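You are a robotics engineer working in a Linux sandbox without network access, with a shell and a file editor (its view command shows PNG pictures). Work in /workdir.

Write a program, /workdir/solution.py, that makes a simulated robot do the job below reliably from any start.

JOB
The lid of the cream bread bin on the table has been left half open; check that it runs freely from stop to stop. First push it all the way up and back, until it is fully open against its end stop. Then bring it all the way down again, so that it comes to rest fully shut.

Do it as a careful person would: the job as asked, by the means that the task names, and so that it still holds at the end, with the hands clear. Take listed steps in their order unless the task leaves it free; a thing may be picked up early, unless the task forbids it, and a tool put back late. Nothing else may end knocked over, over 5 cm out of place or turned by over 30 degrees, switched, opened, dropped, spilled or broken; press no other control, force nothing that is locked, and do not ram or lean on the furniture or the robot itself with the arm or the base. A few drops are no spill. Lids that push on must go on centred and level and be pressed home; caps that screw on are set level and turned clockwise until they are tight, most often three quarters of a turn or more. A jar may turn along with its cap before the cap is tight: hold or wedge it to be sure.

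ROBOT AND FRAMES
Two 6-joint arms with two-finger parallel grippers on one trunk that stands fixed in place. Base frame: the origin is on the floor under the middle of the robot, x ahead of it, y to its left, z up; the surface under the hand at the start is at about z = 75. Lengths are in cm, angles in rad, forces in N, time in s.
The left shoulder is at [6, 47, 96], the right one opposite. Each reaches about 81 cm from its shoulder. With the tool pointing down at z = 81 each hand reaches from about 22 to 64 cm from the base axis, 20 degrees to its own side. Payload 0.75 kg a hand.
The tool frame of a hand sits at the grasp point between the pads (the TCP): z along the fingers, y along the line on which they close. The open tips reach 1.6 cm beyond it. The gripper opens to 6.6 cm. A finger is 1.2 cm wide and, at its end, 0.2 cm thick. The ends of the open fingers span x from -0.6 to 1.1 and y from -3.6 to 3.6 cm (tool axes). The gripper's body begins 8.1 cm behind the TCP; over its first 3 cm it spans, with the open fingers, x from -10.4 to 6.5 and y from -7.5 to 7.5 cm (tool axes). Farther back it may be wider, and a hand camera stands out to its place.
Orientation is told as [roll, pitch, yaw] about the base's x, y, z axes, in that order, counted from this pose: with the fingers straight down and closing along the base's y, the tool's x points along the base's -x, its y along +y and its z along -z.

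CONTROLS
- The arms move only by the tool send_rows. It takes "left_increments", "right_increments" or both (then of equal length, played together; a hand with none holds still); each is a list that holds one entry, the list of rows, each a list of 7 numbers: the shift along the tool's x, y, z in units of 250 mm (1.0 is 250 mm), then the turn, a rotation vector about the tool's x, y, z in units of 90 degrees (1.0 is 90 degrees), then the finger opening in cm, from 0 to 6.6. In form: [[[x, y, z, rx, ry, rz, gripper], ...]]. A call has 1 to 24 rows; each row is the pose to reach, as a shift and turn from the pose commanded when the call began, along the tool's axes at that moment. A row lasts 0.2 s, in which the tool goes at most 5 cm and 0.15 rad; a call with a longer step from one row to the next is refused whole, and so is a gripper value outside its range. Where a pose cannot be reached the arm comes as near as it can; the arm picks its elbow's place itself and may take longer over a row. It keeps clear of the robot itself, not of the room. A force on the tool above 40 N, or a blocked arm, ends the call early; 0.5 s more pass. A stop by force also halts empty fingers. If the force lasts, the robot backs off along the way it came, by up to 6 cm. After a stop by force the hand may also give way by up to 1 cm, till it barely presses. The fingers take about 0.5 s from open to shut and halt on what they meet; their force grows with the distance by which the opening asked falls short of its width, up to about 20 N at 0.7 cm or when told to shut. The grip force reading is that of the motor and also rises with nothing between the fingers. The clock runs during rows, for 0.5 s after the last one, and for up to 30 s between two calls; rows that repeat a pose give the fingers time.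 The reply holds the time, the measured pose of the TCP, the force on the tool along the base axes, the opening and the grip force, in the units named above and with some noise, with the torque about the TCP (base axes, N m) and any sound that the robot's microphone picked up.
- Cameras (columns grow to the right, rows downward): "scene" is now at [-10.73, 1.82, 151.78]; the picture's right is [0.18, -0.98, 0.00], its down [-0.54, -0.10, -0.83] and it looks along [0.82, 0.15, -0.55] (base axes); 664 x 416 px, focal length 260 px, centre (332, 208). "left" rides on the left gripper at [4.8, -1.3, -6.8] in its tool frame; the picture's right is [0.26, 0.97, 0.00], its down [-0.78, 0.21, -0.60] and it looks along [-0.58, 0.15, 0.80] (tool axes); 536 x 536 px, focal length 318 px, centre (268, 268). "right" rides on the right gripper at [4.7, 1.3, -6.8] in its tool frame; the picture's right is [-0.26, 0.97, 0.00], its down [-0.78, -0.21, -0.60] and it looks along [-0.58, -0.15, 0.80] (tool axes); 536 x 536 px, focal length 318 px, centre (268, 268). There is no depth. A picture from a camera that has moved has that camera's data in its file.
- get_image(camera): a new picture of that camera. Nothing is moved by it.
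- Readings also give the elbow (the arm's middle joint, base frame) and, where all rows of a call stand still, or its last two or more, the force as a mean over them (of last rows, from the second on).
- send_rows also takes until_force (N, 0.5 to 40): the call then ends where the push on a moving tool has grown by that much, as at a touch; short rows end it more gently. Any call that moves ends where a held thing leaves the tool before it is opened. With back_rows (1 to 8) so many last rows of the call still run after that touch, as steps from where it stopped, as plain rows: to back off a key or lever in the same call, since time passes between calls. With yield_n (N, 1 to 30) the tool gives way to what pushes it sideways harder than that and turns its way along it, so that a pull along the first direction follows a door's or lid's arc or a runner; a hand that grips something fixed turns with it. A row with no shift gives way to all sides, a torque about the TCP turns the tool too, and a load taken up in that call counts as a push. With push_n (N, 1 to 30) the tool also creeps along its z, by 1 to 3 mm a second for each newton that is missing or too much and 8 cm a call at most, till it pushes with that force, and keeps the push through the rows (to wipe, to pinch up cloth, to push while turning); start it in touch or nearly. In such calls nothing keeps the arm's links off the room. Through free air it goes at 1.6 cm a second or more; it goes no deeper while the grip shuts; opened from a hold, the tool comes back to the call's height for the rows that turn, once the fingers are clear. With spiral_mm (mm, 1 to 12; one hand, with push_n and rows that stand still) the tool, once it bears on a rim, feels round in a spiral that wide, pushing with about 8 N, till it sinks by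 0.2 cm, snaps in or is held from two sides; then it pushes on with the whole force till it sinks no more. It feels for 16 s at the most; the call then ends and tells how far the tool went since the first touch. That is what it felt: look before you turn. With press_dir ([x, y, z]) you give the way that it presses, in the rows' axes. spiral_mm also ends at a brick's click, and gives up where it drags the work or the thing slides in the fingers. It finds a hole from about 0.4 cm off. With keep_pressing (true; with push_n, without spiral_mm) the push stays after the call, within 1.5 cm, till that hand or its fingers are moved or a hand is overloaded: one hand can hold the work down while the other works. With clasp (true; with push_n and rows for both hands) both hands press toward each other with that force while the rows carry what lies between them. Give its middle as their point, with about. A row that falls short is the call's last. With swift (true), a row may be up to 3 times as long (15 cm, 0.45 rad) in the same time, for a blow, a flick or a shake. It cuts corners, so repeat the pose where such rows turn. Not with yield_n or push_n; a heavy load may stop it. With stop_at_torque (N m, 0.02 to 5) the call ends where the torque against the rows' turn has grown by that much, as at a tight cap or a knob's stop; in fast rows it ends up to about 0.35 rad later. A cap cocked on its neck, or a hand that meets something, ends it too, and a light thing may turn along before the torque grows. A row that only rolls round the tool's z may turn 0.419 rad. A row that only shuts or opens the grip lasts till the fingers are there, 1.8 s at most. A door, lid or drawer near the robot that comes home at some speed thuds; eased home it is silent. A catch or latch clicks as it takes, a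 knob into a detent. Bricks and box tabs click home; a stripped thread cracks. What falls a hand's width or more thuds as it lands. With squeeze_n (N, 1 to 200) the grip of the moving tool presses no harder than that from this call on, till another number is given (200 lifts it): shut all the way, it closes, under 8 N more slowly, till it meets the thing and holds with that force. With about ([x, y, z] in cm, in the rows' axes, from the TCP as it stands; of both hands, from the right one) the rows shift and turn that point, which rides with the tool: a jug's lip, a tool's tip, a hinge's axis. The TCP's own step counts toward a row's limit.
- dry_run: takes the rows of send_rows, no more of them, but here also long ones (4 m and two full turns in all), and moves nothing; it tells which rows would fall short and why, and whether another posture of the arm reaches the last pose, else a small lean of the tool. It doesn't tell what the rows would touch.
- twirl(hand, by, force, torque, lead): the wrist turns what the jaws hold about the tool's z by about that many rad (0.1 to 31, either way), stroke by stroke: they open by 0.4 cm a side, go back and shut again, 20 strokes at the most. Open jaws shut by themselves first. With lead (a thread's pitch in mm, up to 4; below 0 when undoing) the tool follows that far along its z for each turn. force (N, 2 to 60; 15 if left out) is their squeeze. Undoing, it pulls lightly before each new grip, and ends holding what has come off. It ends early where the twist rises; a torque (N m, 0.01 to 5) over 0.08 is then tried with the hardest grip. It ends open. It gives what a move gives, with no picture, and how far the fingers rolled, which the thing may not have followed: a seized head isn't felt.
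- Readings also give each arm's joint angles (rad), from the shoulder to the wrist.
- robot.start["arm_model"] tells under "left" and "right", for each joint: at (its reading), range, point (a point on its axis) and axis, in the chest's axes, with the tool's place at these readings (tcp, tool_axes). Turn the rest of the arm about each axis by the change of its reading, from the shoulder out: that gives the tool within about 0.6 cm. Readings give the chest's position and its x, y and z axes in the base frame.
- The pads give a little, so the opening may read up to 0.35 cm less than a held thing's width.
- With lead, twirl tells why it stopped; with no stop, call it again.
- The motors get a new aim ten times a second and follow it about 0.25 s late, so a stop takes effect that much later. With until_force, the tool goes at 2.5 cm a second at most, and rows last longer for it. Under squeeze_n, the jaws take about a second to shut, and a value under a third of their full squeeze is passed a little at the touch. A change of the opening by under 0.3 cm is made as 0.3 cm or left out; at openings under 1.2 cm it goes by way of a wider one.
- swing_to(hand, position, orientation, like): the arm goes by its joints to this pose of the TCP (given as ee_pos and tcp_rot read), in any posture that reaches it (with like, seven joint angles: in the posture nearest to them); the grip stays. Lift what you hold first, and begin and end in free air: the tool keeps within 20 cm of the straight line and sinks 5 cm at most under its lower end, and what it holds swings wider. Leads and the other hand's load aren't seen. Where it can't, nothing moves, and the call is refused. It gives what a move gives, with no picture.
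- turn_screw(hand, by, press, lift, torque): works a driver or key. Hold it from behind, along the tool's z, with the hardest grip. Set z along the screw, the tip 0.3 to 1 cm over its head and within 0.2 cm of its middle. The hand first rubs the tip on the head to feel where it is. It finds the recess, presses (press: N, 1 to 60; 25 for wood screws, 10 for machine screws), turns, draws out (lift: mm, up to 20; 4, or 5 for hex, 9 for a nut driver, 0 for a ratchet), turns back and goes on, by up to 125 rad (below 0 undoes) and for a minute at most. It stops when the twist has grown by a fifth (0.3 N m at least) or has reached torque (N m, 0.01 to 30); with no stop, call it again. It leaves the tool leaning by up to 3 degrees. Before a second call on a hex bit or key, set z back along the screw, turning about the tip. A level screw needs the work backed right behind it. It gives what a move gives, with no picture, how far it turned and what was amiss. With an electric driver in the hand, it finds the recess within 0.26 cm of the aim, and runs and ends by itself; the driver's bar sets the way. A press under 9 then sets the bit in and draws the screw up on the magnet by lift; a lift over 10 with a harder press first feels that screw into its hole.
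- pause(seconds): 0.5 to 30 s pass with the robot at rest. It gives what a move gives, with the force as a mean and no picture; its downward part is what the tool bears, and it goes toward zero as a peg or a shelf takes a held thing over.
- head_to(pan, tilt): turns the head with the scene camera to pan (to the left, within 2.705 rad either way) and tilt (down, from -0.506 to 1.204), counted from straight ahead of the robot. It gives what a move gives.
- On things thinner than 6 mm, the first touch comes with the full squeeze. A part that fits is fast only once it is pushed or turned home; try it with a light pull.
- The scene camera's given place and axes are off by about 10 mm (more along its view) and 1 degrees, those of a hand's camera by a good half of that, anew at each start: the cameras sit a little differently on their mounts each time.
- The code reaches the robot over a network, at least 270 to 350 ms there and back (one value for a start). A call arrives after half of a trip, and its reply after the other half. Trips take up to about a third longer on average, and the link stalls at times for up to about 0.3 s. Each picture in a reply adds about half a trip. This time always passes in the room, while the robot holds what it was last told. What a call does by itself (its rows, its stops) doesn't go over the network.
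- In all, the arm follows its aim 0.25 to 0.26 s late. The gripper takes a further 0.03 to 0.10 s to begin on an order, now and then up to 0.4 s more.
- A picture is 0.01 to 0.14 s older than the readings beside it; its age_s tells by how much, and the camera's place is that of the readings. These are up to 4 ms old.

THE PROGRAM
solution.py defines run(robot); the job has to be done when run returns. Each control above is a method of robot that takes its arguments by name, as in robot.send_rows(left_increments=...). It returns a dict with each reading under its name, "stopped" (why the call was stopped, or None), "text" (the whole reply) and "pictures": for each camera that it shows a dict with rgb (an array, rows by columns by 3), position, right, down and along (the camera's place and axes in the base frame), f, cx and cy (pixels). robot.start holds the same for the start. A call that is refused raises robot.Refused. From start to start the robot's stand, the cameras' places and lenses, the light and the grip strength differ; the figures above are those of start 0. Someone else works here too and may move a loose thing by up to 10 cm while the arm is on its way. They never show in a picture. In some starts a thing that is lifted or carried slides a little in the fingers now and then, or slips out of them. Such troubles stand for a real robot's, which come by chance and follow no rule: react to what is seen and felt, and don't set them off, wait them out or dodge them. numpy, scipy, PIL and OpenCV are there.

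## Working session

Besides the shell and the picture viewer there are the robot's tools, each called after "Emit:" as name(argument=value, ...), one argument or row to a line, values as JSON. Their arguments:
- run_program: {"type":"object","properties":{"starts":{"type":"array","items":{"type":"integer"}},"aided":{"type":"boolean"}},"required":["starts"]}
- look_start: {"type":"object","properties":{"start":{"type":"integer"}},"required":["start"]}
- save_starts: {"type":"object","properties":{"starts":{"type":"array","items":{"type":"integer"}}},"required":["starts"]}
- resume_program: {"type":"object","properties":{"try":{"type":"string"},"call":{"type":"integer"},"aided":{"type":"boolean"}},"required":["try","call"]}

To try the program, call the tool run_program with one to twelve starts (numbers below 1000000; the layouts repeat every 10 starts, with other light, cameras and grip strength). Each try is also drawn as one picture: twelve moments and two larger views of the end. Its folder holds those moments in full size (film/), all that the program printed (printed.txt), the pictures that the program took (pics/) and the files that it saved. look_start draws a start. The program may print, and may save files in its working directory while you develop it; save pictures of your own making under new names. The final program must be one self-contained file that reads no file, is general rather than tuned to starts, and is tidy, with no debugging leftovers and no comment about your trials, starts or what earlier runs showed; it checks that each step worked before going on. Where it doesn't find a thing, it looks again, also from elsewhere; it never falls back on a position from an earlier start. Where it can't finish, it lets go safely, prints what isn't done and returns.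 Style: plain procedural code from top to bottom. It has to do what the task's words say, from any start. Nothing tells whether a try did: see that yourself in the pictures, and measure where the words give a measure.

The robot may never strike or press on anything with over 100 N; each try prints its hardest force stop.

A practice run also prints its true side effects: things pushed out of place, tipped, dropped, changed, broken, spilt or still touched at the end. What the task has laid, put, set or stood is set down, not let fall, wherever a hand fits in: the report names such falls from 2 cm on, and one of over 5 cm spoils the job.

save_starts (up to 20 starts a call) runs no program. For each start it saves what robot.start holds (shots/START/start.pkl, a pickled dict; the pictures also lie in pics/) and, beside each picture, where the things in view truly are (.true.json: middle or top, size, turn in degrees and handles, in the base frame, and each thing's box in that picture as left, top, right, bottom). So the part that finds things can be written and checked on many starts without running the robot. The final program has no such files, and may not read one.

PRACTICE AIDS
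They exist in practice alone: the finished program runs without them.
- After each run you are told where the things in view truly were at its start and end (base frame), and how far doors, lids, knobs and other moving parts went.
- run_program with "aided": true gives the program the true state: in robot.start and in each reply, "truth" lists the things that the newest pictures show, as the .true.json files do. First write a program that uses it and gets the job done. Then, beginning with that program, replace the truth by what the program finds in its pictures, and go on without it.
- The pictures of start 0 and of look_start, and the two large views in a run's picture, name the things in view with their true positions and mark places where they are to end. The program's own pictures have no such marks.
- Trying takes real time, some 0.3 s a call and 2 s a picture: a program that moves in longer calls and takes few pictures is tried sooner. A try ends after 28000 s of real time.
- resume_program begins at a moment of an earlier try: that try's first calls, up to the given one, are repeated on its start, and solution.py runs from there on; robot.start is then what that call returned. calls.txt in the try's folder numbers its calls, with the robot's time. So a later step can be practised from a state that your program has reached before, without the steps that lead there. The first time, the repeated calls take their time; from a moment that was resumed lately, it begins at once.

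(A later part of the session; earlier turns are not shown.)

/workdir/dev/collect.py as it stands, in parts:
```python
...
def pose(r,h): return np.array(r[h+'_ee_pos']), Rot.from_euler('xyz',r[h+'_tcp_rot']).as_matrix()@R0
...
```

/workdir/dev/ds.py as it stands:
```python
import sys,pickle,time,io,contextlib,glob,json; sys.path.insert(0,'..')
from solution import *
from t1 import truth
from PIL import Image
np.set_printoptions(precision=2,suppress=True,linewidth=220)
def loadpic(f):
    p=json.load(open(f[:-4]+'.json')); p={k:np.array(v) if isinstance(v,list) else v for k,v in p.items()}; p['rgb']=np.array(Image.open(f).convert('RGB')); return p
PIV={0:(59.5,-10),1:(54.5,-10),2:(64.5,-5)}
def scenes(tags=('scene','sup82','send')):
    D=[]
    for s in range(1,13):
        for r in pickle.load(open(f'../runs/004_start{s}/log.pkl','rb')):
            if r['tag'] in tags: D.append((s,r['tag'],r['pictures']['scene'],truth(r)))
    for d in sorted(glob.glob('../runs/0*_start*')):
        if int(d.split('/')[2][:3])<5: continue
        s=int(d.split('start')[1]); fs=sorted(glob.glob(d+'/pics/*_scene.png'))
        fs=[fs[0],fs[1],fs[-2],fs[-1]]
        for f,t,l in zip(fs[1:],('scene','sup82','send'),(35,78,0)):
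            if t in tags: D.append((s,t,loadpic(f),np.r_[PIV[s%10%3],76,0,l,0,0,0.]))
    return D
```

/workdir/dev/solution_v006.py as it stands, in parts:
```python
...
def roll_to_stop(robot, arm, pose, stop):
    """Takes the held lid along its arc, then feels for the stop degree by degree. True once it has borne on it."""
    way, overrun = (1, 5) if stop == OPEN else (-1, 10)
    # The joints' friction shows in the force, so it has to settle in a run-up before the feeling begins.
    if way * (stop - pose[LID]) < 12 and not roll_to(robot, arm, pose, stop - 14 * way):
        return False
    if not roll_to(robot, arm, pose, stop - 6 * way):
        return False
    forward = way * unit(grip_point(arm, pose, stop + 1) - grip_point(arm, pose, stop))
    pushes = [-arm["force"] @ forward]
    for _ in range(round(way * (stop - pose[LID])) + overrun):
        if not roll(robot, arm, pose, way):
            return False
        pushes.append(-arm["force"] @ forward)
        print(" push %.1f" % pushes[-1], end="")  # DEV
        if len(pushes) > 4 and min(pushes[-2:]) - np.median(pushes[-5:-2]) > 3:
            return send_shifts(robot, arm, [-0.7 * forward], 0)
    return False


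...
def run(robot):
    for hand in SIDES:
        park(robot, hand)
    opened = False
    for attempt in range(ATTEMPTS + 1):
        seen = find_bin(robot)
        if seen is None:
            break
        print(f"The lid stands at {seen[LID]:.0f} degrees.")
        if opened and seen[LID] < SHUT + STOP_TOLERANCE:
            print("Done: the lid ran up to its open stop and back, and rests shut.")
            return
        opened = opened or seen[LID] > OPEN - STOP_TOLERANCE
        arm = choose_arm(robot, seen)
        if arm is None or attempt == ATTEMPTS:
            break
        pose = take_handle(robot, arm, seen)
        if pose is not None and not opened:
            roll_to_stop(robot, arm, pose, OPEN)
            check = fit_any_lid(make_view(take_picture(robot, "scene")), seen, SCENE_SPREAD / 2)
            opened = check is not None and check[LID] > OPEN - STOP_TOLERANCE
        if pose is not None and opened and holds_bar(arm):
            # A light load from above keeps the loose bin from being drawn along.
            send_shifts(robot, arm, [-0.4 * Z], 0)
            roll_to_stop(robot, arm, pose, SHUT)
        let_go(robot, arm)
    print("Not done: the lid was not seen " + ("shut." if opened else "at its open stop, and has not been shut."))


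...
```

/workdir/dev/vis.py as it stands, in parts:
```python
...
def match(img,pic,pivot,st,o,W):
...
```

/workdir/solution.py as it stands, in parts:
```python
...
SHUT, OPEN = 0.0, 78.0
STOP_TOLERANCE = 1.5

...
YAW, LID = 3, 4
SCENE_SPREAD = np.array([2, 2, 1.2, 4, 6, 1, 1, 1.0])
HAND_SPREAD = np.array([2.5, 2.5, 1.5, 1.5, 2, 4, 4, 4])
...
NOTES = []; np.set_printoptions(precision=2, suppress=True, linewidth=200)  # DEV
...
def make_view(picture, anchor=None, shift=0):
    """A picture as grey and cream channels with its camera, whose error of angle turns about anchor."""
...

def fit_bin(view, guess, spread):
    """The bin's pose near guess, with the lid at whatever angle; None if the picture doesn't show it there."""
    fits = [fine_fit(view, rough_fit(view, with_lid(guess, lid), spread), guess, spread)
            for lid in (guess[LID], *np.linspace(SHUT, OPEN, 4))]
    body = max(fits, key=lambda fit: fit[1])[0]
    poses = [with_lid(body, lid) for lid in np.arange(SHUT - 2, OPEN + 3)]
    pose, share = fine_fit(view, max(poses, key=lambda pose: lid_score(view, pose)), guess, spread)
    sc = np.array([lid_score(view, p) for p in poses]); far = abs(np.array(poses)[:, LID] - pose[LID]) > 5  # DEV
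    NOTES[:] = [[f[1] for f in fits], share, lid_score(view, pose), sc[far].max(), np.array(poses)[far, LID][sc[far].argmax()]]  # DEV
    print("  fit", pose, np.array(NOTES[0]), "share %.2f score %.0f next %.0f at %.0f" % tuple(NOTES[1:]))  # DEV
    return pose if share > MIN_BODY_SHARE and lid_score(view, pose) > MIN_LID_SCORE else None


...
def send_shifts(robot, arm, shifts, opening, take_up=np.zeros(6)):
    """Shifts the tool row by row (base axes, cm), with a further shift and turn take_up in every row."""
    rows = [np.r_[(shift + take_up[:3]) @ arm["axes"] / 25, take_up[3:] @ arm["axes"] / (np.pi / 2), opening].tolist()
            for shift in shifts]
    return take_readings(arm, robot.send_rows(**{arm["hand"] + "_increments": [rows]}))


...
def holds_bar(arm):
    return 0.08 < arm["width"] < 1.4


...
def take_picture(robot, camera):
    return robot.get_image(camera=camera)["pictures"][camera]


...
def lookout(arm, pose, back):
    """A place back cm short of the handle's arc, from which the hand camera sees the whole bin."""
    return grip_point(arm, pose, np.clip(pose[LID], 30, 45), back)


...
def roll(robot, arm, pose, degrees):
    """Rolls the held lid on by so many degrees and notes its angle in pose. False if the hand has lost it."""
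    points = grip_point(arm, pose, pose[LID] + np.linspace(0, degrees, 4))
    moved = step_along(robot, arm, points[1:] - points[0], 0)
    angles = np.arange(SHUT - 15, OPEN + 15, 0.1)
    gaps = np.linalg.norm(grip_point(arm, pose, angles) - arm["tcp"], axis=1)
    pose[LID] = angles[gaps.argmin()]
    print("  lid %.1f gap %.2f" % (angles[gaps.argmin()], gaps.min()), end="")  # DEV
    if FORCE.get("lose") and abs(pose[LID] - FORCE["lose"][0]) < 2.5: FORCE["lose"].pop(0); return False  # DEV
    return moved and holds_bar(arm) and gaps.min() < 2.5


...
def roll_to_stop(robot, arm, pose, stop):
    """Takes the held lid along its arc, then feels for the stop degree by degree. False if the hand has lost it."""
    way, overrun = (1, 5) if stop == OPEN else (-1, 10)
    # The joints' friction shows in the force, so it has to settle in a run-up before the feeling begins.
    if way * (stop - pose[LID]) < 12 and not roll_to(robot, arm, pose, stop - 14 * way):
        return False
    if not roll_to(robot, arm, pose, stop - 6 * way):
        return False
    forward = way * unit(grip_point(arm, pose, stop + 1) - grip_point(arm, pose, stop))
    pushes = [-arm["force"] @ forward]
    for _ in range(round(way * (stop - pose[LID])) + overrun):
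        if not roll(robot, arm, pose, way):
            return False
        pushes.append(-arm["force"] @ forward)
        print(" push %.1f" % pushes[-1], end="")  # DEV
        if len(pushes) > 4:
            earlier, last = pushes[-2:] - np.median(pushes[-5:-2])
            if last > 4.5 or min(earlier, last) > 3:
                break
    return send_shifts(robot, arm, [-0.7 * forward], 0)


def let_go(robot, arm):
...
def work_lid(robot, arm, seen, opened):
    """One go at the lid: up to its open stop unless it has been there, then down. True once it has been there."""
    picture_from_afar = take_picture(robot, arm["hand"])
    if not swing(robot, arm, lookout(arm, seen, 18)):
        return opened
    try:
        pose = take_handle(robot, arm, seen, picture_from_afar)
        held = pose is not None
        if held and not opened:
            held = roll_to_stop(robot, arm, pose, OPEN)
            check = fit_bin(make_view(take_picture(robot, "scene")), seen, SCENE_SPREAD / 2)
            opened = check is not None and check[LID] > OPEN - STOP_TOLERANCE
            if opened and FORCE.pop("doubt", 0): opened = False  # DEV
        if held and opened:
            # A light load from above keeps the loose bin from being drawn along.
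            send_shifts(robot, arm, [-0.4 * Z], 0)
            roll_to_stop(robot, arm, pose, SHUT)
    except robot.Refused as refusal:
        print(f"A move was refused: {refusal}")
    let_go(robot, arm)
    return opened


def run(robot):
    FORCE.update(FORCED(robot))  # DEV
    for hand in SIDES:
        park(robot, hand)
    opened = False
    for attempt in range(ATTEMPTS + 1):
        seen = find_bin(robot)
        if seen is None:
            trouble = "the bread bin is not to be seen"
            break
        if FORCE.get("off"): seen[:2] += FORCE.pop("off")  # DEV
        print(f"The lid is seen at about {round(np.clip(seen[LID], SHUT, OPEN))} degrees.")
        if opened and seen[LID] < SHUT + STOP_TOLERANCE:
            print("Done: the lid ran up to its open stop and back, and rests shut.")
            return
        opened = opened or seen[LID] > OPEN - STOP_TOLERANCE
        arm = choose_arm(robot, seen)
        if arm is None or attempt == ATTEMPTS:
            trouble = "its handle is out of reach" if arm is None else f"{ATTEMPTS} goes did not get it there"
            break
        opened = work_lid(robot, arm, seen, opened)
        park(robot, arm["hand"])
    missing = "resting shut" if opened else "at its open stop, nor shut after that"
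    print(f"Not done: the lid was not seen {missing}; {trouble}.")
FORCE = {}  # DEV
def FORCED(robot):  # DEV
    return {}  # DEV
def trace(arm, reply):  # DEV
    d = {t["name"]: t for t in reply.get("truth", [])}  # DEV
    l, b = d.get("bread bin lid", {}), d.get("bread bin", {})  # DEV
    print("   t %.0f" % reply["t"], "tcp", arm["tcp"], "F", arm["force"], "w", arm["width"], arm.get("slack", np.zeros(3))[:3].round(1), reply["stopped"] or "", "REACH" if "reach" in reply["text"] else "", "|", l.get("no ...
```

```bash
cd /workdir && python - <<'E'
s=open('solution.py').read()
def rep(a,b):
    global s
    assert s.count(a)==1,(s.count(a),a)
    s=s.replace(a,b)
rep('''def fit_bin(view, guess, spread):
    """The bin's pose near guess, with the lid at whatever angle; None if the picture doesn't show it there."""''','''def fit_bin(view, guess, spread, lowest=SHUT):
    """The bin's pose near guess, with the lid at any angle from lowest up; None if the picture doesn't show it."""''')
rep("*np.linspace(SHUT, OPEN, 4))]","*np.linspace(lowest, OPEN, 4))]")
rep("np.arange(SHUT - 2, OPEN + 3)]","np.arange(lowest - 2, OPEN + 3)]")
open('solution.py','w').write(s)
E
cd dev && cat > p11.py <<'E'
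from ds import *
import solution as S, cv2
from multiprocessing import Pool
cv2.setNumThreads(1)
J=[]
for d in sorted(glob.glob('../runs/00[67]_start*')):
    s=int(d.split('start')[1]); fs=sorted(glob.glob(d+'/pics/*_right.png'))
    J+=[(s,f,35) for f in fs[2:5]]
J+=[(34,'../runs/007_start34/pics/059_right.png',78),(34,'../runs/007_start34/pics/074_right.png',78)]
def f(a):
    s,fn,lid=a; pic=loadpic(fn); r=np.random.default_rng(s)
    view=make_view(pic,pic['position']+8.4*pic['along'])
    g=np.r_[PIV[s%10%3],76,0,lid,0,0,0.]; tr=g.copy(); g[:4]+=r.normal(0,1,4)*[1.3,1.5,.9,1]
    if lid==78: g[4]=31
    t0=time.time()
    with contextlib.redirect_stdout(io.StringIO()):
        p=fit_bin(view,g,HAND_SPREAD)
    return s,fn[-13:],(p-tr)[:5] if p is not None else None,np.array(S.NOTES[0]),np.array(S.NOTES[1:]),round(time.time()-t0,1)
if __name__=='__main__':
    with Pool(2) as P:
        for r in P.map(f,J): print(*r)
E
OMP_NUM_THREADS=1 python p11.py
```

```text
20 009_right.png [-0.27  0.19 -0.41  0.58 -0.25] [0.95 0.5  0.95 0.18 0.94] [ 0.95 62.52 14.01 79.  ] 2.7
20 011_right.png [-0.39  0.22 -0.5   0.54 -0.21] [0.85 0.48 0.85 0.17 0.83] [ 0.85 64.05 18.14 75.  ] 2.8
20 014_right.png [-0.45  0.15 -0.59  0.54 -0.14] [0.82 0.4  0.82 0.18 0.8 ] [ 0.82 63.86 14.76 71.  ] 3.0
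21 009_right.png [-1.12 -0.41 -0.05  1.6   0.54] [0.87 0.37 0.87 0.56 0.54] [ 0.88 59.29 13.12 -2.  ] 2.7
21 011_right.png [-0.9  -0.53  0.22  1.52  0.21] [0.93 0.55 0.94 0.57 0.36] [ 0.94 63.74 15.02 -2.  ] 2.8
21 014_right.png [-0.79 -0.63  0.28  1.47  0.19] [0.89 0.38 0.87 0.55 0.5 ] [ 0.87 63.31 12.16 -2.  ] 3.2
22 009_right.png [-1.25 -0.29 -0.23 -0.55  0.03] [0.91 0.84 0.91 0.19 0.92] [ 0.91 55.19 37.38 69.  ] 3.1
22 011_right.png [-1.28 -0.35 -0.23 -0.49  0.16] [0.78 0.44 0.79 0.12 0.56] [ 0.78 55.12 21.76 63.  ] 3.2
22 014_right.png [-1.2  -0.5  -0.03 -0.46 -0.22] [0.67 0.66 0.67 0.03 0.33] [ 0.67 49.4  23.52 48.  ] 3.4
23 010_right.png [ 0.21  0.43  0.11 -1.59 -0.22] [0.92 0.86 0.93 0.05 0.92] [ 0.92 64.15 11.27  1.  ] 3.0
23 012_right.png [ 0.13  0.55  0.08 -1.59 -0.27] [0.86 0.33 0.86 0.06 0.42] [ 0.86 62.89 13.5  64.  ] 2.9
23 015_right.png [ 0.01  0.57 -0.02 -1.58 -0.19] [0.82 0.12 0.82 0.04 0.4 ] [ 0.82 61.54 14.17 48.  ] 3.2
24 010_right.png [-0.2  -1.43 -1.74 -0.14  0.47] [0.85 0.38 0.85 0.17 0.42] [ 0.84 57.59 18.59 80.  ] 2.9
24 012_right.png [ 0.16 -1.76 -1.27 -0.16  0.34] [0.9  0.52 0.91 0.14 0.9 ] [ 0.91 63.12 30.33 72.  ] 2.9
24 015_right.png [ 0.27 -1.79 -1.15 -0.21  0.32] [0.89 0.44 0.88 0.23 0.87] [ 0.89 64.33 29.35 70.  ] 3.0
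25 010_right.png [-0.89  0.43  0.29 -1.6   0.55] [0.89 0.18 0.9  0.09 0.89] [ 0.89 62.56 23.54 -2.  ] 2.9
25 012_right.png [-1.    0.58  0.29 -1.59  0.59] [0.84 0.2  0.84 0.22 0.62] [ 0.84 63.2  20.26 16.  ] 3.0
25 015_right.png [-1.13  0.77  0.25 -1.57  0.72] [0.74 0.17 0.69 0.15 0.57] [ 0.75 62.41 15.63 59.  ] 3.1
30 010_right.png [ 0.15  0.17 -0.28 -0.06  0.13] [0.92 0.84 0.92 0.2  0.92] [ 0.92 59.89 15.17 79.  ] 3.0
30 012_right.png [ 0.16  0.23 -0.14 -0.07 -0.07] [0.86 0.8  0.86 0.06 0.85] [ 0.86 62.41 18.54 72.  ] 3.0
30 015_right.png [ 0.08  0.26 -0.19 -0.07 -0.01] [0.81 0.74 0.81 0.16 0.77] [ 0.81 61.69 23.38 69.  ] 3.0
31 009_right.png [-0.81 -2.09 -0.33 -0.9   0.03] [0.84 0.78 0.84 0.12 0.85] [ 0.84 55.42 13.37 80.  ] 2.8
31 011_right.png [-0.56 -2.45 -0.03 -0.88  0.08] [0.91 0.55 0.91 0.13 0.63] [ 0.91 59.13 19.03 72.  ] 2.8
31 014_right.png [-0.54 -2.45  0.03 -0.95  0.11] [0.82 0.44 0.82 0.07 0.83] [ 0.83 59.81 16.07 69.  ] 3.2
32 010_right.png [-0.92  1.09 -0.89  0.76  0.84] [0.92 0.85 0.92 0.09 0.9 ] [ 0.92 61.99 22.57 -1.  ] 3.1
32 012_right.png [-0.87  1.06 -0.79  0.77  0.88] [0.84 0.77 0.84 0.12 0.78] [ 0.85 62.19 17.63  2.  ] 3.1
32 015_right.png [-0.78  0.84 -0.7   0.83  0.83] [0.76 0.17 0.69 0.1  0.5 ] [ 0.76 62.39 14.73 15.  ] 3.1
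33 009_right.png [ 0.32  1.65 -0.07  0.12  0.05] [0.9  0.85 0.9  0.15 0.89] [ 0.9  65.83 24.84 76.  ] 3.1
33 011_right.png [ 0.27  1.67 -0.05  0.16  0.08] [0.89 0.84 0.89 0.14 0.88] [ 0.89 65.31 35.75 70.  ] 3.1
33 014_right.png [ 0.24  1.73 -0.11  0.19  0.12] [0.86 0.8  0.86 0.16 0.59] [ 0.86 64.3  21.68 64.  ] 3.3
34 010_right.png [-0.14 -2.01 -0.4   0.28 -0.18] [0.82 0.34 0.84 0.05 0.83] [ 0.82 52.26 20.32 78.  ] 3.1
34 012_right.png [ 0.02 -2.27 -0.14  0.28  0.04] [0.91 0.41 0.91 0.17 0.9 ] [ 0.91 61.72 28.42 71.  ] 3.0
34 015_right.png [ 0.12 -2.37 -0.11  0.25  0.12] [0.15 0.18 0.86 0.17 0.84] [ 0.85 62.54 19.73 67.  ] 3.5
35 009_right.png [-1.3   1.55  0.6   1.13  0.2 ] [0.93 0.86 0.93 0.05 0.91] [ 0.93 66.53 29.24 -2.  ] 3.1
35 011_right.png [-1.33  1.5   0.56  1.16  0.29] [0.84 0.79 0.84 0.07 0.82] [ 0.83 66.84 19.2  16.  ] 3.2
35 014_right.png [-1.37  1.48  0.5   1.17  0.42] [0.74 0.1  0.75 0.06 0.51] [ 0.74 65.79 16.81 14.  ] 3.2
34 059_right.png [-0.82 -1.87 -1.01  0.26  0.82] [0.25 0.19 0.42 0.02 0.7 ] [ 0.7  22.2  17.65 58.  ] 3.1
34 074_right.png [-0.88 -1.87 -1.03  0.26  0.88] [0.39 0.18 0.37 0.07 0.7 ] [ 0.7  23.34 18.36 58.  ] 3.2
```

```bash
cd /workdir && python - <<'E'
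s=open('solution.py').read()
def rep(a,b):
    global s
    assert s.count(a)==1,(s.count(a),a)
    s=s.replace(a,b)
rep("STOP_TOLERANCE = 1.5","SEEN_SHUT_BELOW, SEEN_OPEN_ABOVE = SHUT + 1, OPEN - 2")
rep("np.clip(pose[LID], 30, 45)","np.clip(pose[LID], 30, 58)")
rep('''then feels for the stop degree by degree. False if the hand has lost it."""''','''then feels for the stop degree by degree. True once it has borne on it."""''')
rep('''                break
    return send_shifts(robot, arm, [-0.7 * forward], 0)
''','''                return send_shifts(robot, arm, [-0.7 * forward], 0)
    return False
''')
rep('''        held = pose is not None
        if held and not opened:
            held = roll_to_stop(robot, arm, pose, OPEN)
            check = fit_bin(make_view(take_picture(robot, "scene")), seen, SCENE_SPREAD / 2)
            opened = check is not None and check[LID] > OPEN - STOP_TOLERANCE
''','''        if pose is not None and not opened:
            felt = roll_to_stop(robot, arm, pose, OPEN)
            check = fit_bin(make_view(take_picture(robot, "scene")), seen, SCENE_SPREAD / 2, OPEN - 20)
            opened = felt if check is None else check[LID] > SEEN_OPEN_ABOVE
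''')
rep("        if held and opened:\n","        if pose is not None and opened and holds_bar(arm):\n")
rep("seen[LID] < SHUT + STOP_TOLERANCE","seen[LID] < SEEN_SHUT_BELOW")
rep("seen[LID] > OPEN - STOP_TOLERANCE","seen[LID] > SEEN_OPEN_ABOVE")
rep('if FORCE.get("lose") and abs(','if FORCE.get("lose") and degrees < 0 and abs(')
rep('FORCE["lose"][0]) < 2.5:','FORCE["lose"][0]) < 2.1:')
rep("    return {}  # DEV",'    return {"doubt": 1, "lose": [58, 18, 2]}  # DEV')
rep('''    d = {t["name"]''','''    if not DEVTRACE: return  # DEV
    d = {t["name"]''')
rep('FORCE = {}  # DEV','FORCE = {}; DEVTRACE = 1  # DEV')
open('solution.py','w').write(s)
E
cat > dev/sm.py <<'E'
import sys,glob,re
for d in sorted(glob.glob('/workdir/runs/%s_start*'%sys.argv[1])):
    t=open(d+'/printed.txt').read(); print('=====',d.split('/')[-1]); last=''
    for l in t.split('\n'):
        if re.match(r'\s*(lid|t) ',l):
            m=re.match(r'\s*(?:lid (\S+) gap (\S+))?(?: push (\S+))?\s+t (\d+) tcp (\[.*?\]) F (\[.*?\]) w (\S+) (\[.*?\])(.*?)\| (.*)',l)
            if m: last=m.group(10).split()[0]
            if len(sys.argv)>2 or not m: print(l[:210])
            elif m.group(9).strip() not in ('','REACH'): print(l[:210])
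        elif l.startswith('  shift'): 
            if len(sys.argv)>2 or float(l.split()[-1])>.5: print(l)
        elif l.strip(): print(re.sub(r'\s+',' ',l)[:190],'| true',last if 'fit' in l else '')
    print('push',' '.join('%s:%s'%(a,b) for a,b in re.findall(r'lid (\S+) gap \S+ push (\S+)',t)))
    print('maxgap',max(map(float,re.findall(r'gap (\d+\.\d+)',t)),default=0),'w',min(map(float,re.findall(r' w (\S+)',t)),default=0))
    pv=re.findall(r'(\[\d+\.\d, -?\d+\.\d, \d+\.\d\]) (\S+) (\S+)',t); o=[]
    for p in pv:
        if not o or o[-1]!=p: o.append(p)
    if o: print('pivot',o[0],o[-1],'maxz',max(eval(p[0])[2] for p in o),'tilt',set(p[2] for p in o))
E
```

```text
(no output)
```

Emit:
run_program(
  starts=[34,36,38],
  aided=true,
)

```text
start 34: the program ran to its end; ended at 192 s after 104 calls; force stops 0; side effects: none; picture: runs/008_start34/film.png
truly, at the start (base frame, cm): bread bin lid middle [51.5, -10.0, 91.0], turned to 35.0 degrees (shut 0.0, open 78.0); bread bin middle [50.1, -10.0, 84.2], turned -90.0 degrees; bread slice middle [51.1, -2.7, 76.6]; pink bowl middle [46.5, 20.5, 77.5], turned -90.0 degrees; bread slice middle [51.3, -17.2, 76.6]
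truly, at the end (base frame, cm): bread bin lid middle [62.6, -10.0, 89.0], turned to 78.0 degrees (shut 0.0, open 78.0); kitchen scale tare button middle [42.6, 38.0, 76.9], slid to -0.0 (shut 0.0, open 0.2); chocolate chip middle [41.8, -57.5, 76.7], turned -122.0 degrees; chocolate chip middle [42.8, -55.3, 76.0], turned -50.0 degrees; chocolate chip middle [42.8, -58.4, 77.3], turned -26.0 degrees; chocolate chip middle [42.6, -57.2, 76.4], turned -18.0 degrees; chocolate chip middle [45.2, -53.3, 76.0], turned -33.0 degrees; chocolate chip middle [43.4, -57.7, 76.9], turned 67.0 degrees; chocolate chip middle [43.9, -54.8, 76.0], turned -25.0 degrees; chocolate chip middle [42.7, -56.4, 76.0], turned 175.0 degrees; yellow bowl middle [45.6, -56.4, 77.5], turned -90.0 degrees; chocolate chip middle [45.1, -56.2, 75.9], turned -179.0 degrees; chocolate chip middle [44.5, -58.6, 76.2], turned 156.0 degrees; kitchen scale middle [51.2, 43.5, 75.9], turned -90.0 degrees; chocolate chip middle [46.2, -56.9, 75.9], turned -94.0 degrees; chocolate chip middle [44.8, -59.5, 76.0], turned -21.0 degrees
truly, parts that move: bread bin lid turns from 0 (shut) to 78 (open) degrees: 35 at the start, 34.1 to 78 on the way, 78 at the end; kitchen scale tare button slides from 0 (shut) to 2 (open) mm: -0 at the start, -0 to -0 on the way, -0 at the end
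.6 [ 1.  -1.  -0.3]   | 78.0 [-14.6  -5.6   6.8] [54.5, -10.0, 76.0] -90.0 0
   t 155 tcp [ 36.32 -16.69 106.96] F [ 9.6 11.4  2. ] w 3.6 [ 1. -1.  1.]   | 78.0 [-18.2  -6.7  10.4] [54.5, -10.0, 76.0] -90.0 0
   t 156 tcp [ 36.26 -16.72 107.02] F [10.3 11.8  1.3] w 6.6 [ 1. -1.  1.]   | 78.0 [-18.2  -6.7  10.4] [54.5, -10.0, 76.0] -90.0 0
  fit [55.62 -8.33 75.69  0.16 78.13 -0.31 -0.1   0.21] [0.76 0.73 0.76 0.86 0.86] share 0.86 score 37 next 14 at 31
The lid is seen at about 78 degrees.
  arm ('right', 46, 12, np.float64(0.5327682557748515))
   t 166 tcp [ 36.31 -14.   107.11] F [-6.  -9.1 -1.3] w 6.6 [0. 0. 0.]   | 78.0 [-18.2  -4.   10.5] [54.5, -10.0, 76.0] -90.0 0
   t 167 tcp [ 36.4  -13.04 107.61] F [ -4.9 -12.4  -5.2] w 6.6 [ 0.9  1.  -1. ]   | 78.0 [-18.1  -3.   11. ] [54.5, -10.0, 76.0] -90.0 0
  shift [-0.05 -1.8  -2.81] 0.61
  fit [ 53.69 -11.34  75.47   0.32  79.26   1.33  -2.35   1.04] [0.55 0.46 0.12 0.24 0.55] share 0.55 score 24 next 11 at 43
   t 172 tcp [ 38.58 -16.05 102.72] F [ 7.5 11.3  2.4] w 6.6 [-1. -1.  1.]   | 78.0 [-15.9  -6.1   6.1] [54.5, -10.0, 76.0] -90.0 0
  shift [-0.31 -0.1   0.91] 0.13
  fit [ 54.74 -11.45  75.03   0.37  78.91   0.34  -2.27   1.01] [0.66 0.54 0.58 0.07 0.66] share 0.66 score 21 next 13 at 42
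   t 177 tcp [ 42.29 -14.57 100.4 ] F [-9.  -9.8 -0.8] w 6.6 [-1.  1. -1.]   | 78.0 [-12.2  -4.6   3.8] [54.5, -10.0, 76.0] -90.0 0
  shift [-0.26  0.02  0.95] 0.14
  fit [ 54.36 -11.99  75.21   0.34  79.33   0.4   -1.57   1.41] [0.49 0.3  0.44 0.05 0.49] share 0.49 score 26 next 12 at 33
   t 182 tcp [ 42.47 -14.52 100.56] F [-5.7 -7.   1.3] w 3.6 [-1.  1. -1.]   | 78.0 [-12.   -4.5   4. ] [54.5, -10.0, 76.0] -90.0 0
   t 184 tcp [ 41.22 -14.45 100.36] F [10.9 12.6 -1.1] w 3.6 [ 1. -1.  1.]   | 78.0 [-13.3  -4.4   3.8] [54.5, -10.0, 76.0] -90.0 0
   t 185 tcp [ 40.24 -15.23 102.33] F [ 6.9  5.6 -5.5] w 3.6 [ 1. -1.  1.]   | 78.0 [-14.3  -5.2   5.7] [54.5, -10.0, 76.0] -90.0 0
   t 187 tcp [ 36.92 -16.   106.07] F [ 3.6  3.5 -6.1] w 3.6 [ 1. -1.  1.]   | 78.0 [-17.6  -6.    9.5] [54.5, -10.0, 76.0] -90.0 0
   t 188 tcp [ 36.89 -16.   106.1 ] F [ 4.1  4.2 -5.1] w 6.6 [ 1. -1.  1.]   | 78.0 [-17.6  -6.    9.5] [54.5, -10.0, 76.0] -90.0 0
  fit [55.62 -8.33 75.69  0.16 78.12 -0.31 -0.09  0.21] [0.75 0.73 0.75 0.86 0.86] share 0.86 score 37 next 14 at 31
The lid is seen at about 78 degrees.
  arm ('right', 46, 12, np.float64(0.5327202332532163))
Not done: the lid was not seen resting shut; 5 goes did not get it there.

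start 36: the program ran to its end; ended at 223 s after 121 calls; force stops 0; side effects: none; picture: runs/008_start36/film.png
truly, at the start (base frame, cm): bread bin lid middle [56.5, -10.0, 91.0], turned to 35.0 degrees (shut 0.0, open 78.0); bread slice middle [56.1, -2.7, 76.6]; pink bowl middle [51.5, 20.5, 77.5], turned -90.0 degrees; bread slice middle [56.3, -17.2, 76.6]; bread bin middle [55.1, -10.0, 84.2], turned -90.0 degrees
truly, at the end (base frame, cm): bread bin lid middle [62.6, -10.0, 91.0], turned to 57.9 degrees (shut 0.0, open 78.0); chocolate chip middle [47.8, -58.4, 77.3], turned -26.0 degrees; chocolate chip middle [48.4, -57.7, 76.9], turned 67.0 degrees
truly, parts that move: bread bin lid turns from 0 (shut) to 78 (open) degrees: 35 at the start, 35 to 78 on the way, 57.9 at the end; kitchen scale tare button slides from 0 (shut) to 2 (open) mm: -0 at the start, -0 to -0 on the way, -0 at the end
 score 25 next 11 at 31
   t 197 tcp [ 54.8  -12.35 101.85] F [-14.9 -11.8  -3.8] w 3.56 [-1.  1. -1.]   | 78.0 [-4.7 -2.3  5.2] [59.5, -10.0, 76.0] -90.0 0
   t 199 tcp [ 57.07 -11.94  99.3 ] F [-14.5 -10.6  -1.9] w 3.56 [-1.  1. -1.]   | 78.0 [-2.4 -1.9  2.7] [59.5, -10.0, 76.0] -90.0 0
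   t 200 tcp [ 58.75 -11.39  97.58] F [-15.8 -11.4  -2. ] w 3.56 [-1.  1. -1.]   | 78.0 [-0.8 -1.4  1. ] [59.5, -10.0, 76.0] -90.0 0
   t 202 tcp [ 58.8  -11.37  97.56] F [-14.5 -10.6  -0.2] w 0.81 [-1.  1. -1.]   | 78.0 [-0.7 -1.4  1. ] [59.5, -10.0, 76.0] -90.0 0
   t 203 tcp [ 58.82 -11.34  97.54] F [-4.5 -1.4  6.7] w 0.81 [-1.  1. -1.]   | 78.0 [-0.8 -1.3  0.9] [59.5, -10.0, 76.0] -90.0 0
   t 204 tcp [ 57.55 -11.38  97.51] F [18.2 11.   6.4] w 0.81 [ 1. -1.  1.]   | 74.6 [-0.8 -1.4  1. ] [59.5, -10.0, 76.0] -90.0 0
  lid 74.6 gap 0.13   t 206 tcp [ 56.14 -11.37  97.44] F [16.8 10.7  6.2] w 0.81 [ 1. -1.  1.]   | 70.6 [-0.8 -1.4  1. ] [59.5, -10.0, 76.0] -90.0 0
  lid 70.7 gap 0.13   t 207 tcp [ 54.77 -11.37  97.22] F [15.5  9.1  6.9] w 0.81 [ 1. -1.  1.]   | 66.6 [-0.7 -1.4  1. ] [59.5, -10.0, 76.0] -90.0 0
  lid 66.8 gap 0.17   t 209 tcp [ 53.31 -11.35  96.88] F [13.7  8.4  5.7] w 0.81 [ 1. -1.  1.]   | 62.3 [-0.7 -1.3  1.1] [59.5, -10.0, 76.0] -90.0 0
  lid 62.7 gap 0.19   t 210 tcp [ 51.9  -11.35  96.4 ] F [13.4  7.5  5.4] w 0.81 [ 1. -1.  1.]   | 57.9 [-0.6 -1.3  1.1] [59.5, -10.0, 76.0] -90.0 0
  lid 58.5 gap 0.24   t 212 tcp [ 51.88 -11.34  96.38] F [-0.3 -1.  -1.5] w 3.61 [ 1. -1.  1.]   | 57.9 [-0.6 -1.3  1.1] [59.5, -10.0, 76.0] -90.0 0
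   t 213 tcp [ 50.67 -10.79  95.72] F [12.6 12.7 -3.5] w 3.61 [ 1. -1.  1.]   | 57.9 [-1.8 -0.8  0.4] [59.5, -10.0, 76.0] -90.0 0
   t 215 tcp [ 51.8 -11.7  97.5] F [ 0.2  0.5 -8.6] w 3.61 [-1. -1. -1.]   | 57.9 [-0.7 -1.7  2.2] [59.5, -10.0, 76.0] -90.0 0
   t 216 tcp [ 49.49 -11.59  98.24] F [13.4 13.1 -2.1] w 3.61 [ 1. -1.  1.]   | 57.9 [-3.  -1.6  2.9] [59.5, -10.0, 76.0] -90.0 0
   t 218 tcp [ 46.39 -12.76 102.29] F [11.7 12.9 -0.8] w 3.61 [ 1. -1.  1.]   | 57.9 [-6.1 -2.8  7. ] [59.5, -10.0, 76.0] -90.0 0
   t 219 tcp [ 46.5  -12.59 103.34] F [ 1.3  0.1 -8.7] w 6.6 [ 1. -1. -1.]   | 57.9 [-6.  -2.6  8. ] [59.5, -10.0, 76.0] -90.0 0
  fit [ 60.23 -10.    73.81  -1.65  57.87  -0.59  -0.63   0.25] [0.78 0.74 0.78 0.78 0.78] share 0.78 score 35 next 11 at 79
The lid is seen at about 58 degrees.
  arm ('right', 46, 12, np.float64(0.47889119420820464))
Not done: the lid was not seen resting shut; 5 goes did not get it there.

start 38: the program ran to its end; ended at 159 s after 91 calls; force stops 1, the hardest at 40 N; side effects: none; picture: runs/008_start38/film.png
truly, at the start (base frame, cm): bread bin lid middle [61.5, -5.0, 91.0], turned to 35.0 degrees (shut 0.0, open 78.0); pink bowl middle [56.5, 25.5, 77.5], turned -90.0 degrees; bread slice middle [61.3, -12.2, 76.6]; bread bin middle [60.1, -5.0, 84.2], turned -90.0 degrees; bread slice middle [61.1, 2.3, 76.6]; yellow bowl middle [55.6, -51.4, 77.5], turned -90.0 degrees; chocolate chip middle [69.0, -42.7, 77.7], turned -166.0 degrees; chocolate chip middle [67.5, -44.2, 76.6], turned 155.0 degrees
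truly, at the end (base frame, cm): bread bin lid middle [72.6, -5.0, 89.0], turned to 78.0 degrees (shut 0.0, open 78.0)
truly, parts that move: bread bin lid turns from 0 (shut) to 78 (open) degrees: 35 at the start, 35 to 78 on the way, 78 at the end; kitchen scale tare button slides from 0 (shut) to 2 (open) mm: -0 at the start, -0 to -0 on the way, -0 at the end
.97 105.5 ] F [ -6.9 -15.2  -4.1] w 6.59 [ 1.  1. -1.]   | 78.0 [-21.7  -6.    8.9] [64.5, -5.0, 76.0] -90.0 0
  shift [-3.1  -1.05  1.85] 4.92
  fit [64.78 -4.45 75.89  1.45 77.8   2.48  0.74 -1.49] [0.49 0.41 0.09 0.07 0.49] share 0.49 score 31 next 16 at 24
   t 127 tcp [ 42.77 -10.96 105.49] F [ -8.7 -13.6  -3.4] w 3.59 [ 1.  1. -1.]   | 78.0 [-21.7  -6.    8.9] [64.5, -5.0, 76.0] -90.0 0
   t 128 tcp [ 42.11 -11.09 105.32] F [12.2 14.6  1.4] w 3.59 [ 1. -1.  1.]   | 78.0 [-22.4  -6.1   8.7] [64.5, -5.0, 76.0] -90.0 0
   t 130 tcp [ 40.34 -11.64 107.19] F [ 9.9 14.6  1.2] w 3.59 [ 1. -1.  1.]   | 78.0 [-24.2  -6.6  10.6] [64.5, -5.0, 76.0] -90.0 0
   t 131 tcp [ 36.44 -12.74 110.13] F [ 8.3 15.   1.7] w 3.59 [ 1. -1.  1.]   | 78.0 [-28.1  -7.7  13.5] [64.5, -5.0, 76.0] -90.0 0
   t 133 tcp [ 36.39 -12.74 110.12] F [ 8.3 14.4  2.5] w 6.59 [ 1. -1.  1.]   | 78.0 [-28.1  -7.7  13.5] [64.5, -5.0, 76.0] -90.0 0
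  fit [64.36 -5.87 76.52  1.46 77.89  0.5   0.3  -0.1 ] [0.88 0.83 0.85 0.99 0.99] share 0.99 score 38 next 12 at 60
The lid is seen at about 78 degrees.
  arm ('right', 34, 12, np.float64(0.37906497556959184))
   t 143 tcp [ 42.81 -12.14 104.87] F [ -9.3 -13.   -2. ] w 6.59 [0. 0. 0.]   | 78.0 [-21.7  -7.1   8.3] [64.5, -5.0, 76.0] -90.0 0
   t 144 tcp [ 42.88 -10.94 105.7 ] F [ -8.4 -13.8  -4.9] w 6.59 [ 1.  1. -1.]   | 78.0 [-21.6  -5.9   9.1] [64.5, -5.0, 76.0] -90.0 0
  shift [-3.09 -1.07  1.8 ] 4.95
  fit [64.13 -6.   76.56  1.75 78.09  2.1   0.06 -1.94] [0.43 0.43 0.09 0.07 0.5 ] share 0.45 score 31 next 15 at 24
   t 149 tcp [ 42.87 -10.93 105.7 ] F [ -8.6 -12.8  -4.3] w 3.59 [ 1.  1. -1.]   | 78.0 [-21.6  -5.9   9.1] [64.5, -5.0, 76.0] -90.0 0
   t 150 tcp [ 42.19 -11.13 105.37] F [10.9 14.6 -0.4] w 3.59 [ 1. -1.  1.]   | 78.0 [-22.3  -6.1   8.8] [64.5, -5.0, 76.0] -90.0 0
   t 151 tcp [ 40.31 -11.55 107.5 ] F [ 9.5 14.9  1.3] w 3.59 [ 1. -1.  1.]   | 78.0 [-24.2  -6.6  10.9] [64.5, -5.0, 76.0] -90.0 0
   t 153 tcp [ 36.46 -12.78 110.32] F [ 9.5 15.5  4.1] w 3.59 [ 1. -1.  1.]   | 78.0 [-28.   -7.8  13.7] [64.5, -5.0, 76.0] -90.0 0
   t 155 tcp [ 36.37 -12.8  110.31] F [ 8.3 13.1  2.6] w 6.59 [ 1. -1.  1.]   | 78.0 [-28.1  -7.8  13.7] [64.5, -5.0, 76.0] -90.0 0
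  fit [64.39 -5.87 76.52  1.41 77.87  0.51  0.28 -0.1 ] [0.88 0.83 0.85 0.99 0.99] share 0.99 score 38 next 12 at 60
The lid is seen at about 78 degrees.
  arm ('right', 34, 12, np.float64(0.37716869926607854))
Not done: the lid was not seen resting shut; 5 goes did not get it there.
```

```bash
cd /workdir && python dev/sm.py 008
```

```text
===== 008_start34
 fit [55.71 -8.29 75.68 0.17 34.64 -0.25 -0.14 0.2 ] [0.87 0.84 0.87 0.85 0.85] share 0.87 score 60 next 13 at 69 | true 
The lid is seen at about 35 degrees. | true 
 arm ('right', 46, 12, np.float64(0.5315648929398749)) | true 
 fit [ 54.97 -11.35 75.03 0.4 34.97 1.66 -2.68 1.84] [0.82 0.38 0.82 0.13 0.86] share 0.82 score 54 next 21 at 77 | true 35.0
 fit [ 55.14 -11.73 75.32 0.44 35.07 1.14 -2.45 1.97] [0.92 0.41 0.92 0.14 0.91] share 0.92 score 62 next 27 at 71 | true 35.0
 fit [ 55.25 -11.83 75.36 0.42 35.14 0.93 -2.04 2.22] [0.83 0.77 0.83 0.13 0.86] share 0.83 score 63 next 19 at 67 | true 35.0
 fit [55.71 -8.35 75.69 0.17 78.29 -0.32 -0.15 0.21] [0.61 0.41 0.71 0.71 0.71] share 0.71 score 26 next 4 at 67 | true 78.0
 fit [55.65 -8.31 75.71 0.09 78.13 -0.27 -0.12 0.21] [0.76 0.74 0.76 0.86 0.86] share 0.86 score 37 next 14 at 31 | true 78.0
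The lid is seen at about 78 degrees. | true 
 arm ('right', 46, 12, np.float64(0.5340825642485139)) | true 
  shift [-0.21 -1.78 -2.85] 0.7
 fit [ 53.72 -11.35 75.48 0.26 79.26 1.36 -2.38 1.03] [0.56 0.35 0.11 0.2 0.56] share 0.56 score 23 next 12 at 44 | true 78.0
  shift [-1.07 -0.64  1.73] 0.88
 fit [ 54.05 -11.99 75.52 0.35 78.97 0.27 -2.2 0.9 ] [0.65 0.52 0.57 0.06 0.65] share 0.66 score 22 next 13 at 31 | true 78.0
 fit [ 54.57 -12.52 75.42 0.4 79.14 -0.02 -2.5 0.95] [0.5 0.39 0.51 0.06 0.49] share 0.49 score 24 next 13 at 32 | true 78.0
 fit [55.65 -8.32 75.7 0.15 78.13 -0.29 -0.12 0.21] [0.74 0.72 0.74 0.85 0.85] share 0.85 score 37 next 14 at 31 | true 78.0
The lid is seen at about 78 degrees. | true 
 arm ('right', 46, 12, np.float64(0.5328505705797314)) | true 
 fit [ 53.44 -10.95 77.61 0.33 78.9 0.92 -1.02 0.52] [0.44 0.42 0.43 0.15 0.44] share 0.44 score 18 next 12 at 36 | true 78.0
 fit [55.65 -8.31 75.72 0.12 78.15 -0.28 -0.13 0.21] [0.75 0.72 0.75 0.85 0.85] share 0.85 score 37 next 14 at 31 | true 78.0
The lid is seen at about 78 degrees. | true 
 arm ('right', 46, 12, np.float64(0.5335426592165501)) | true 
  shift [-0.07 -1.76 -2.9 ] 0.69
 fit [ 53.63 -11.36 75.44 0.29 79.3 1.35 -2.32 0.99] [0.57 0.36 0.12 0.21 0.57] share 0.57 score 24 next 11 at 44 | true 78.0
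  shift [-0.98 -0.61  1.68] 0.78
 fit [ 54.04 -11.86 75.56 0.33 78.94 0.48 -2.2 1.14] [0.66 0.42 0.56 0.06 0.66] share 0.66 score 22 next 14 at 42 | true 78.0
 fit [ 54.75 -12.38 75.43 0.4 79.16 0.01 -2.62 0.99] [0.49 0.42 0.53 0.03 0.51] share 0.51 score 24 next 12 at 32 | true 78.0
 fit [55.62 -8.33 75.69 0.16 78.13 -0.31 -0.1 0.21] [0.76 0.73 0.76 0.86 0.86] share 0.86 score 37 next 14 at 31 | true 78.0
The lid is seen at about 78 degrees. | true 
 arm ('right', 46, 12, np.float64(0.5327682557748515)) | true 
  shift [-0.05 -1.8  -2.81] 0.61
 fit [ 53.69 -11.34 75.47 0.32 79.26 1.33 -2.35 1.04] [0.55 0.46 0.12 0.24 0.55] share 0.55 score 24 next 11 at 43 | true 78.0
 fit [ 54.74 -11.45 75.03 0.37 78.91 0.34 -2.27 1.01] [0.66 0.54 0.58 0.07 0.66] share 0.66 score 21 next 13 at 42 | true 78.0
 fit [ 54.36 -11.99 75.21 0.34 79.33 0.4 -1.57 1.41] [0.49 0.3 0.44 0.05 0.49] share 0.49 score 26 next 12 at 33 | true 78.0
 fit [55.62 -8.33 75.69 0.16 78.12 -0.31 -0.09 0.21] [0.75 0.73 0.75 0.86 0.86] share 0.86 score 37 next 14 at 31 | true 78.0
The lid is seen at about 78 degrees. | true 
 arm ('right', 46, 12, np.float64(0.5327202332532163)) | true 
Not done: the lid was not seen resting shut; 5 goes did not get it there. | true 
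push 72.9:14.2 73.9:14.3 75.1:14.0 75.9:13.7 76.8:15.4 78.0:14.8 78.3:20.8
maxgap 0.21 w 0.45
pivot ('[54.5, -10.0, 76.0]', '-90.0', '0') ('[54.5, -10.0, 76.0]', '-90.0', '0') maxz 76.0 tilt {'0'}
===== 008_start36
 fit [60.39 -9.99 73.77 -1.65 34.79 -0.56 -0.68 0.25] [0.78 0.76 0.78 0.78 0.76] share 0.78 score 53 next 10 at 11 | true 
The lid is seen at about 35 degrees. | true 
 arm ('right', 46, 12, np.float64(0.4767662347866482)) | true 
 fit [ 59.7 -11.59 76.98 -1.29 35.4 1.49 1.72 -0.78] [0.94 0.56 0.94 0.31 0.93] share 0.94 score 61 next 24 at 72 | true 35.0
 fit [ 59.69 -11.22 76.62 -1.31 35.34 1.66 1.43 -0.98] [0.94 0.87 0.94 0.27 0.67] share 0.94 score 62 next 21 at 74 | true 35.0
 fit [ 59.97 -10.55 76.12 -1.36 35.29 1.78 1.4 -1.13] [0.88 0.81 0.88 0.16 0.86] share 0.88 score 63 next 21 at 69 | true 35.0
 fit [ 60.48 -10.09 73.7 -1.83 78.11 -0.64 -0.7 0.28] [0.69 0.76 0.76 0.75 0.75] share 0.75 score 29 next 5 at 62 | true 78.0
 fit [60.14 -9.98 73.83 -1.76 77.79 -0.57 -0.59 0.26] [0.69 0.51 0.69 0.78 0.78] share 0.78 score 34 next 11 at 30 | true 78.0
The lid is seen at about 78 degrees. | true 
 arm ('right', 46, 12, np.float64(0.4823393257800674)) | true 
  shift [-3.16 -0.57  3.39] 4.75
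 fit [58.65 -9.97 76.61 -1.67 79.09 1.91 1.88 -0.88] [0.77 0.62 0.67 0.09 0.77] share 0.77 score 23 next 17 at 42 | true 78.0
  shift [-3.24 -0.49  3.4 ] 4.73
 fit [58.69 -9.94 76.64 -1.65 79.07 1.98 1.66 -1.04] [0.73 0.59 0.65 0.1 0.73] share 0.73 score 24 next 14 at 32 | true 78.0
 fit [ 57.71 -11.55 78.24 -1.56 78.14 2.37 1.3 -0.91] [0.56 0.34 0.37 0.04 0.56] share 0.54 score 27 next 12 at 31 | true 78.0
 fit [60.13 -9.97 73.83 -1.76 77.82 -0.56 -0.59 0.26] [0.7 0.67 0.7 0.78 0.78] share 0.78 score 33 next 12 at 40 | true 78.0
The lid is seen at about 78 degrees. | true 
 arm ('right', 46, 12, np.float64(0.48263643811166484)) | true 
  shift [-3.18 -0.5   3.37] 4.74
 fit [58.69 -9.97 76.64 -1.67 79.02 1.91 1.8 -0.88] [0.77 0.24 0.67 0.09 0.77] share 0.77 score 23 next 16 at 42 | true 78.0
  shift [-3.2  -0.52  3.28] 4.67
 fit [58.67 -9.89 76.63 -1.65 79.04 1.97 1.68 -1.05] [0.71 0.59 0.64 0.1 0.71] share 0.71 score 24 next 13 at 32 | true 78.0
 fit [ 57.76 -11.36 78.35 -1.6 78.18 2.61 1.17 -0.69] [0.57 0.34 0.36 0.03 0.57] share 0.55 score 25 next 11 at 40 | true 78.0
 fit [60.11 -9.97 73.86 -1.73 77.79 -0.56 -0.6 0.25] [0.7 0.67 0.69 0.78 0.78] share 0.78 score 35 next 12 at 40 | true 78.0
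The lid is seen at about 78 degrees. | true 
 arm ('right', 46, 12, np.float64(0.48247455493131836)) | true 
  shift [-3.2  -0.53  3.34] 4.74
 fit [ 58.67 -10.05 76.58 -1.63 79.03 1.83 1.85 -0.92] [0.76 0.61 0.66 0.1 0.76] share 0.76 score 23 next 17 at 41 | true 78.0
  shift [-3.22 -0.54  3.27] 4.67
 fit [58.74 -9.94 76.61 -1.61 79.03 1.88 1.64 -1.09] [0.72 0.57 0.62 0.11 0.72] share 0.72 score 24 next 13 at 32 | true 78.0
 fit [ 57.69 -11.36 78.31 -1.57 78.22 2.55 1.26 -0.71] [0.57 0.35 0.36 0.08 0.57] share 0.56 score 26 next 11 at 40 | true 78.0
 fit [60.14 -9.98 73.84 -1.74 77.8 -0.57 -0.6 0.26] [0.7 0.67 0.69 0.78 0.78] share 0.78 score 34 next 12 at 40 | true 78.0
The lid is seen at about 78 degrees. | true 
 arm ('right', 46, 12, np.float64(0.48207080135676555)) | true 
  shift [-3.2  -0.59  3.33] 4.71
 fit [ 58.72 -10.01 76.6 -1.64 78.98 1.81 1.75 -0.9 ] [0.77 0.63 0.68 0.14 0.77] share 0.77 score 22 next 17 at 41 | true 78.0
  shift [-3.23 -0.51  3.33] 4.65
 fit [58.71 -9.91 76.65 -1.62 79.09 1.97 1.67 -1.08] [0.71 0.59 0.62 0.09 0.71] share 0.71 score 23 next 15 at 32 | true 78.0
  shift [ 1.59 -0.33 -1.98] 0.93
 fit [58.76 -9.83 77.04 -1.67 78.08 2.49 1.11 -0.81] [0.56 0.28 0.34 0.05 0.56] share 0.56 score 25 next 11 at 31 | true 78.0
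 fit [ 60.23 -10. 73.81 -1.65 57.87 -0.59 -0.63 0.25] [0.78 0.74 0.78 0.78 0.78] share 0.78 score 35 next 11 at 79 | true 57.9
The lid is seen at about 58 degrees. | true 
 arm ('right', 46, 12, np.float64(0.47889119420820464)) | true 
Not done: the lid was not seen resting shut; 5 goes did not get it there. | true 
push 73.5:16.7 74.6:16.7 75.4:17.3 76.3:16.7 77.4:17.1 77.8:23.7
maxgap 0.49 w 0.46
pivot ('[59.5, -10.0, 76.0]', '-90.0', '0') ('[59.5, -10.0, 76.0]', '-90.0', '0') maxz 76.0 tilt {'0'}
===== 008_start38
 fit [64.56 -5.88 76.55 1.33 34.95 0.51 0.21 -0.1 ] [0.98 0.93 0.98 0.98 0.98] share 0.98 score 63 next 14 at -2 | true 
The lid is seen at about 35 degrees. | true 
 arm ('right', 34, 12, np.float64(0.37013290259506293)) | true 
  shift [-3.31 -0.51  2.48] 4.36
 fit [64.64 -4.41 75.7 1.31 35.08 2.55 0.56 -1.78] [0.86 0.8 0.86 0.47 0.84] share 0.86 score 64 next 27 at -2 | true 35.0
 fit [63.95 -4.21 75.83 1.27 35.28 2.59 0.72 -1.86] [0.78 0.37 0.8 0.73 0.67] share 0.78 score 64 next 17 at 16 | true 35.0
 fit [63.96 -4.19 75.81 1.27 35.36 2.66 0.8 -1.85] [0.71 0.08 0.71 0.58 0.67] share 0.71 score 63 next 15 at 14 | true 35.0
  lid 79.5 gap 0.30 push 22.7   t 56 tcp [64.68 -5.95 96.52] F [1.5 0.9 1.1] w 0.43 [-1.  1. -1.] stopped in row 3 (right hand): the force on the tool passed its limit at 40 N (the readings are from after the s
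  lid 79.8 gap 0.30  fit [64.45 -5.83 76.6   1.3  77.86  0.56  0.24 -0.11] [0.63 0.67 0.7  0.7  0.7 ] share 0.70 score 16 next 10 at 60
 fit [64.35 -5.88 76.51 1.45 77.87 0.49 0.31 -0.1 ] [0.89 0.83 0.85 0.99 0.99] share 0.99 score 38 next 12 at 60 | true 78.0
The lid is seen at about 78 degrees. | true 
 arm ('right', 34, 12, np.float64(0.37958408155980117)) | true 
  shift [-3.1  -1.04  1.82] 4.93
 fit [64.62 -4.3 75.9 1.42 77.87 2.68 0.98 -1.31] [0.5 0.44 0.11 0.08 0.49] share 0.49 score 31 next 15 at 24 | true 78.0
 fit [64.39 -5.86 76.52 1.44 77.88 0.52 0.28 -0.11] [0.89 0.83 0.85 0.99 0.99] share 0.99 score 38 next 12 at 60 | true 78.0
The lid is seen at about 78 degrees. | true 
 arm ('right', 34, 12, np.float64(0.37700470567620714)) | true 
  shift [-3.11 -1.1   1.84] 4.94
 fit [63.76 -5.97 76.38 1.69 78.75 2.17 0.53 -1.86] [0.45 0.38 0.07 0.1 0.45] share 0.45 score 31 next 20 at 39 | true 78.0
 fit [64.38 -5.86 76.52 1.42 77.88 0.51 0.29 -0.1 ] [0.88 0.83 0.86 0.99 0.99] share 0.99 score 38 next 12 at 60 | true 78.0
The lid is seen at about 78 degrees. | true 
 arm ('right', 34, 12, np.float64(0.3777233318051799)) | true 
  shift [-3.1  -1.05  1.85] 4.92
 fit [64.78 -4.45 75.89 1.45 77.8 2.48 0.74 -1.49] [0.49 0.41 0.09 0.07 0.49] share 0.49 score 31 next 16 at 24 | true 78.0
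 fit [64.36 -5.87 76.52 1.46 77.89 0.5 0.3 -0.1 ] [0.88 0.83 0.85 0.99 0.99] share 0.99 score 38 next 12 at 60 | true 78.0
The lid is seen at about 78 degrees. | true 
 arm ('right', 34, 12, np.float64(0.37906497556959184)) | true 
  shift [-3.09 -1.07  1.8 ] 4.95
 fit [64.13 -6. 76.56 1.75 78.09 2.1 0.06 -1.94] [0.43 0.43 0.09 0.07 0.5 ] share 0.45 score 31 next 15 at 24 | true 78.0
 fit [64.39 -5.87 76.52 1.41 77.87 0.51 0.28 -0.1 ] [0.88 0.83 0.85 0.99 0.99] share 0.99 score 38 next 12 at 60 | true 78.0
The lid is seen at about 78 degrees. | true 
 arm ('right', 34, 12, np.float64(0.37716869926607854)) | true 
Not done: the lid was not seen resting shut; 5 goes did not get it there. | true 
push 73.4:20.8 74.4:21.9 75.2:21.8 76.4:22.8 77.5:22.4 78.4:23.1 79.5:22.7
maxgap 0.3 w 0.43
pivot ('[64.5, -5.0, 76.0]', '-90.0', '0') ('[64.5, -5.0, 76.0]', '-90.0', '0') maxz 76.0 tilt {'0'}
```

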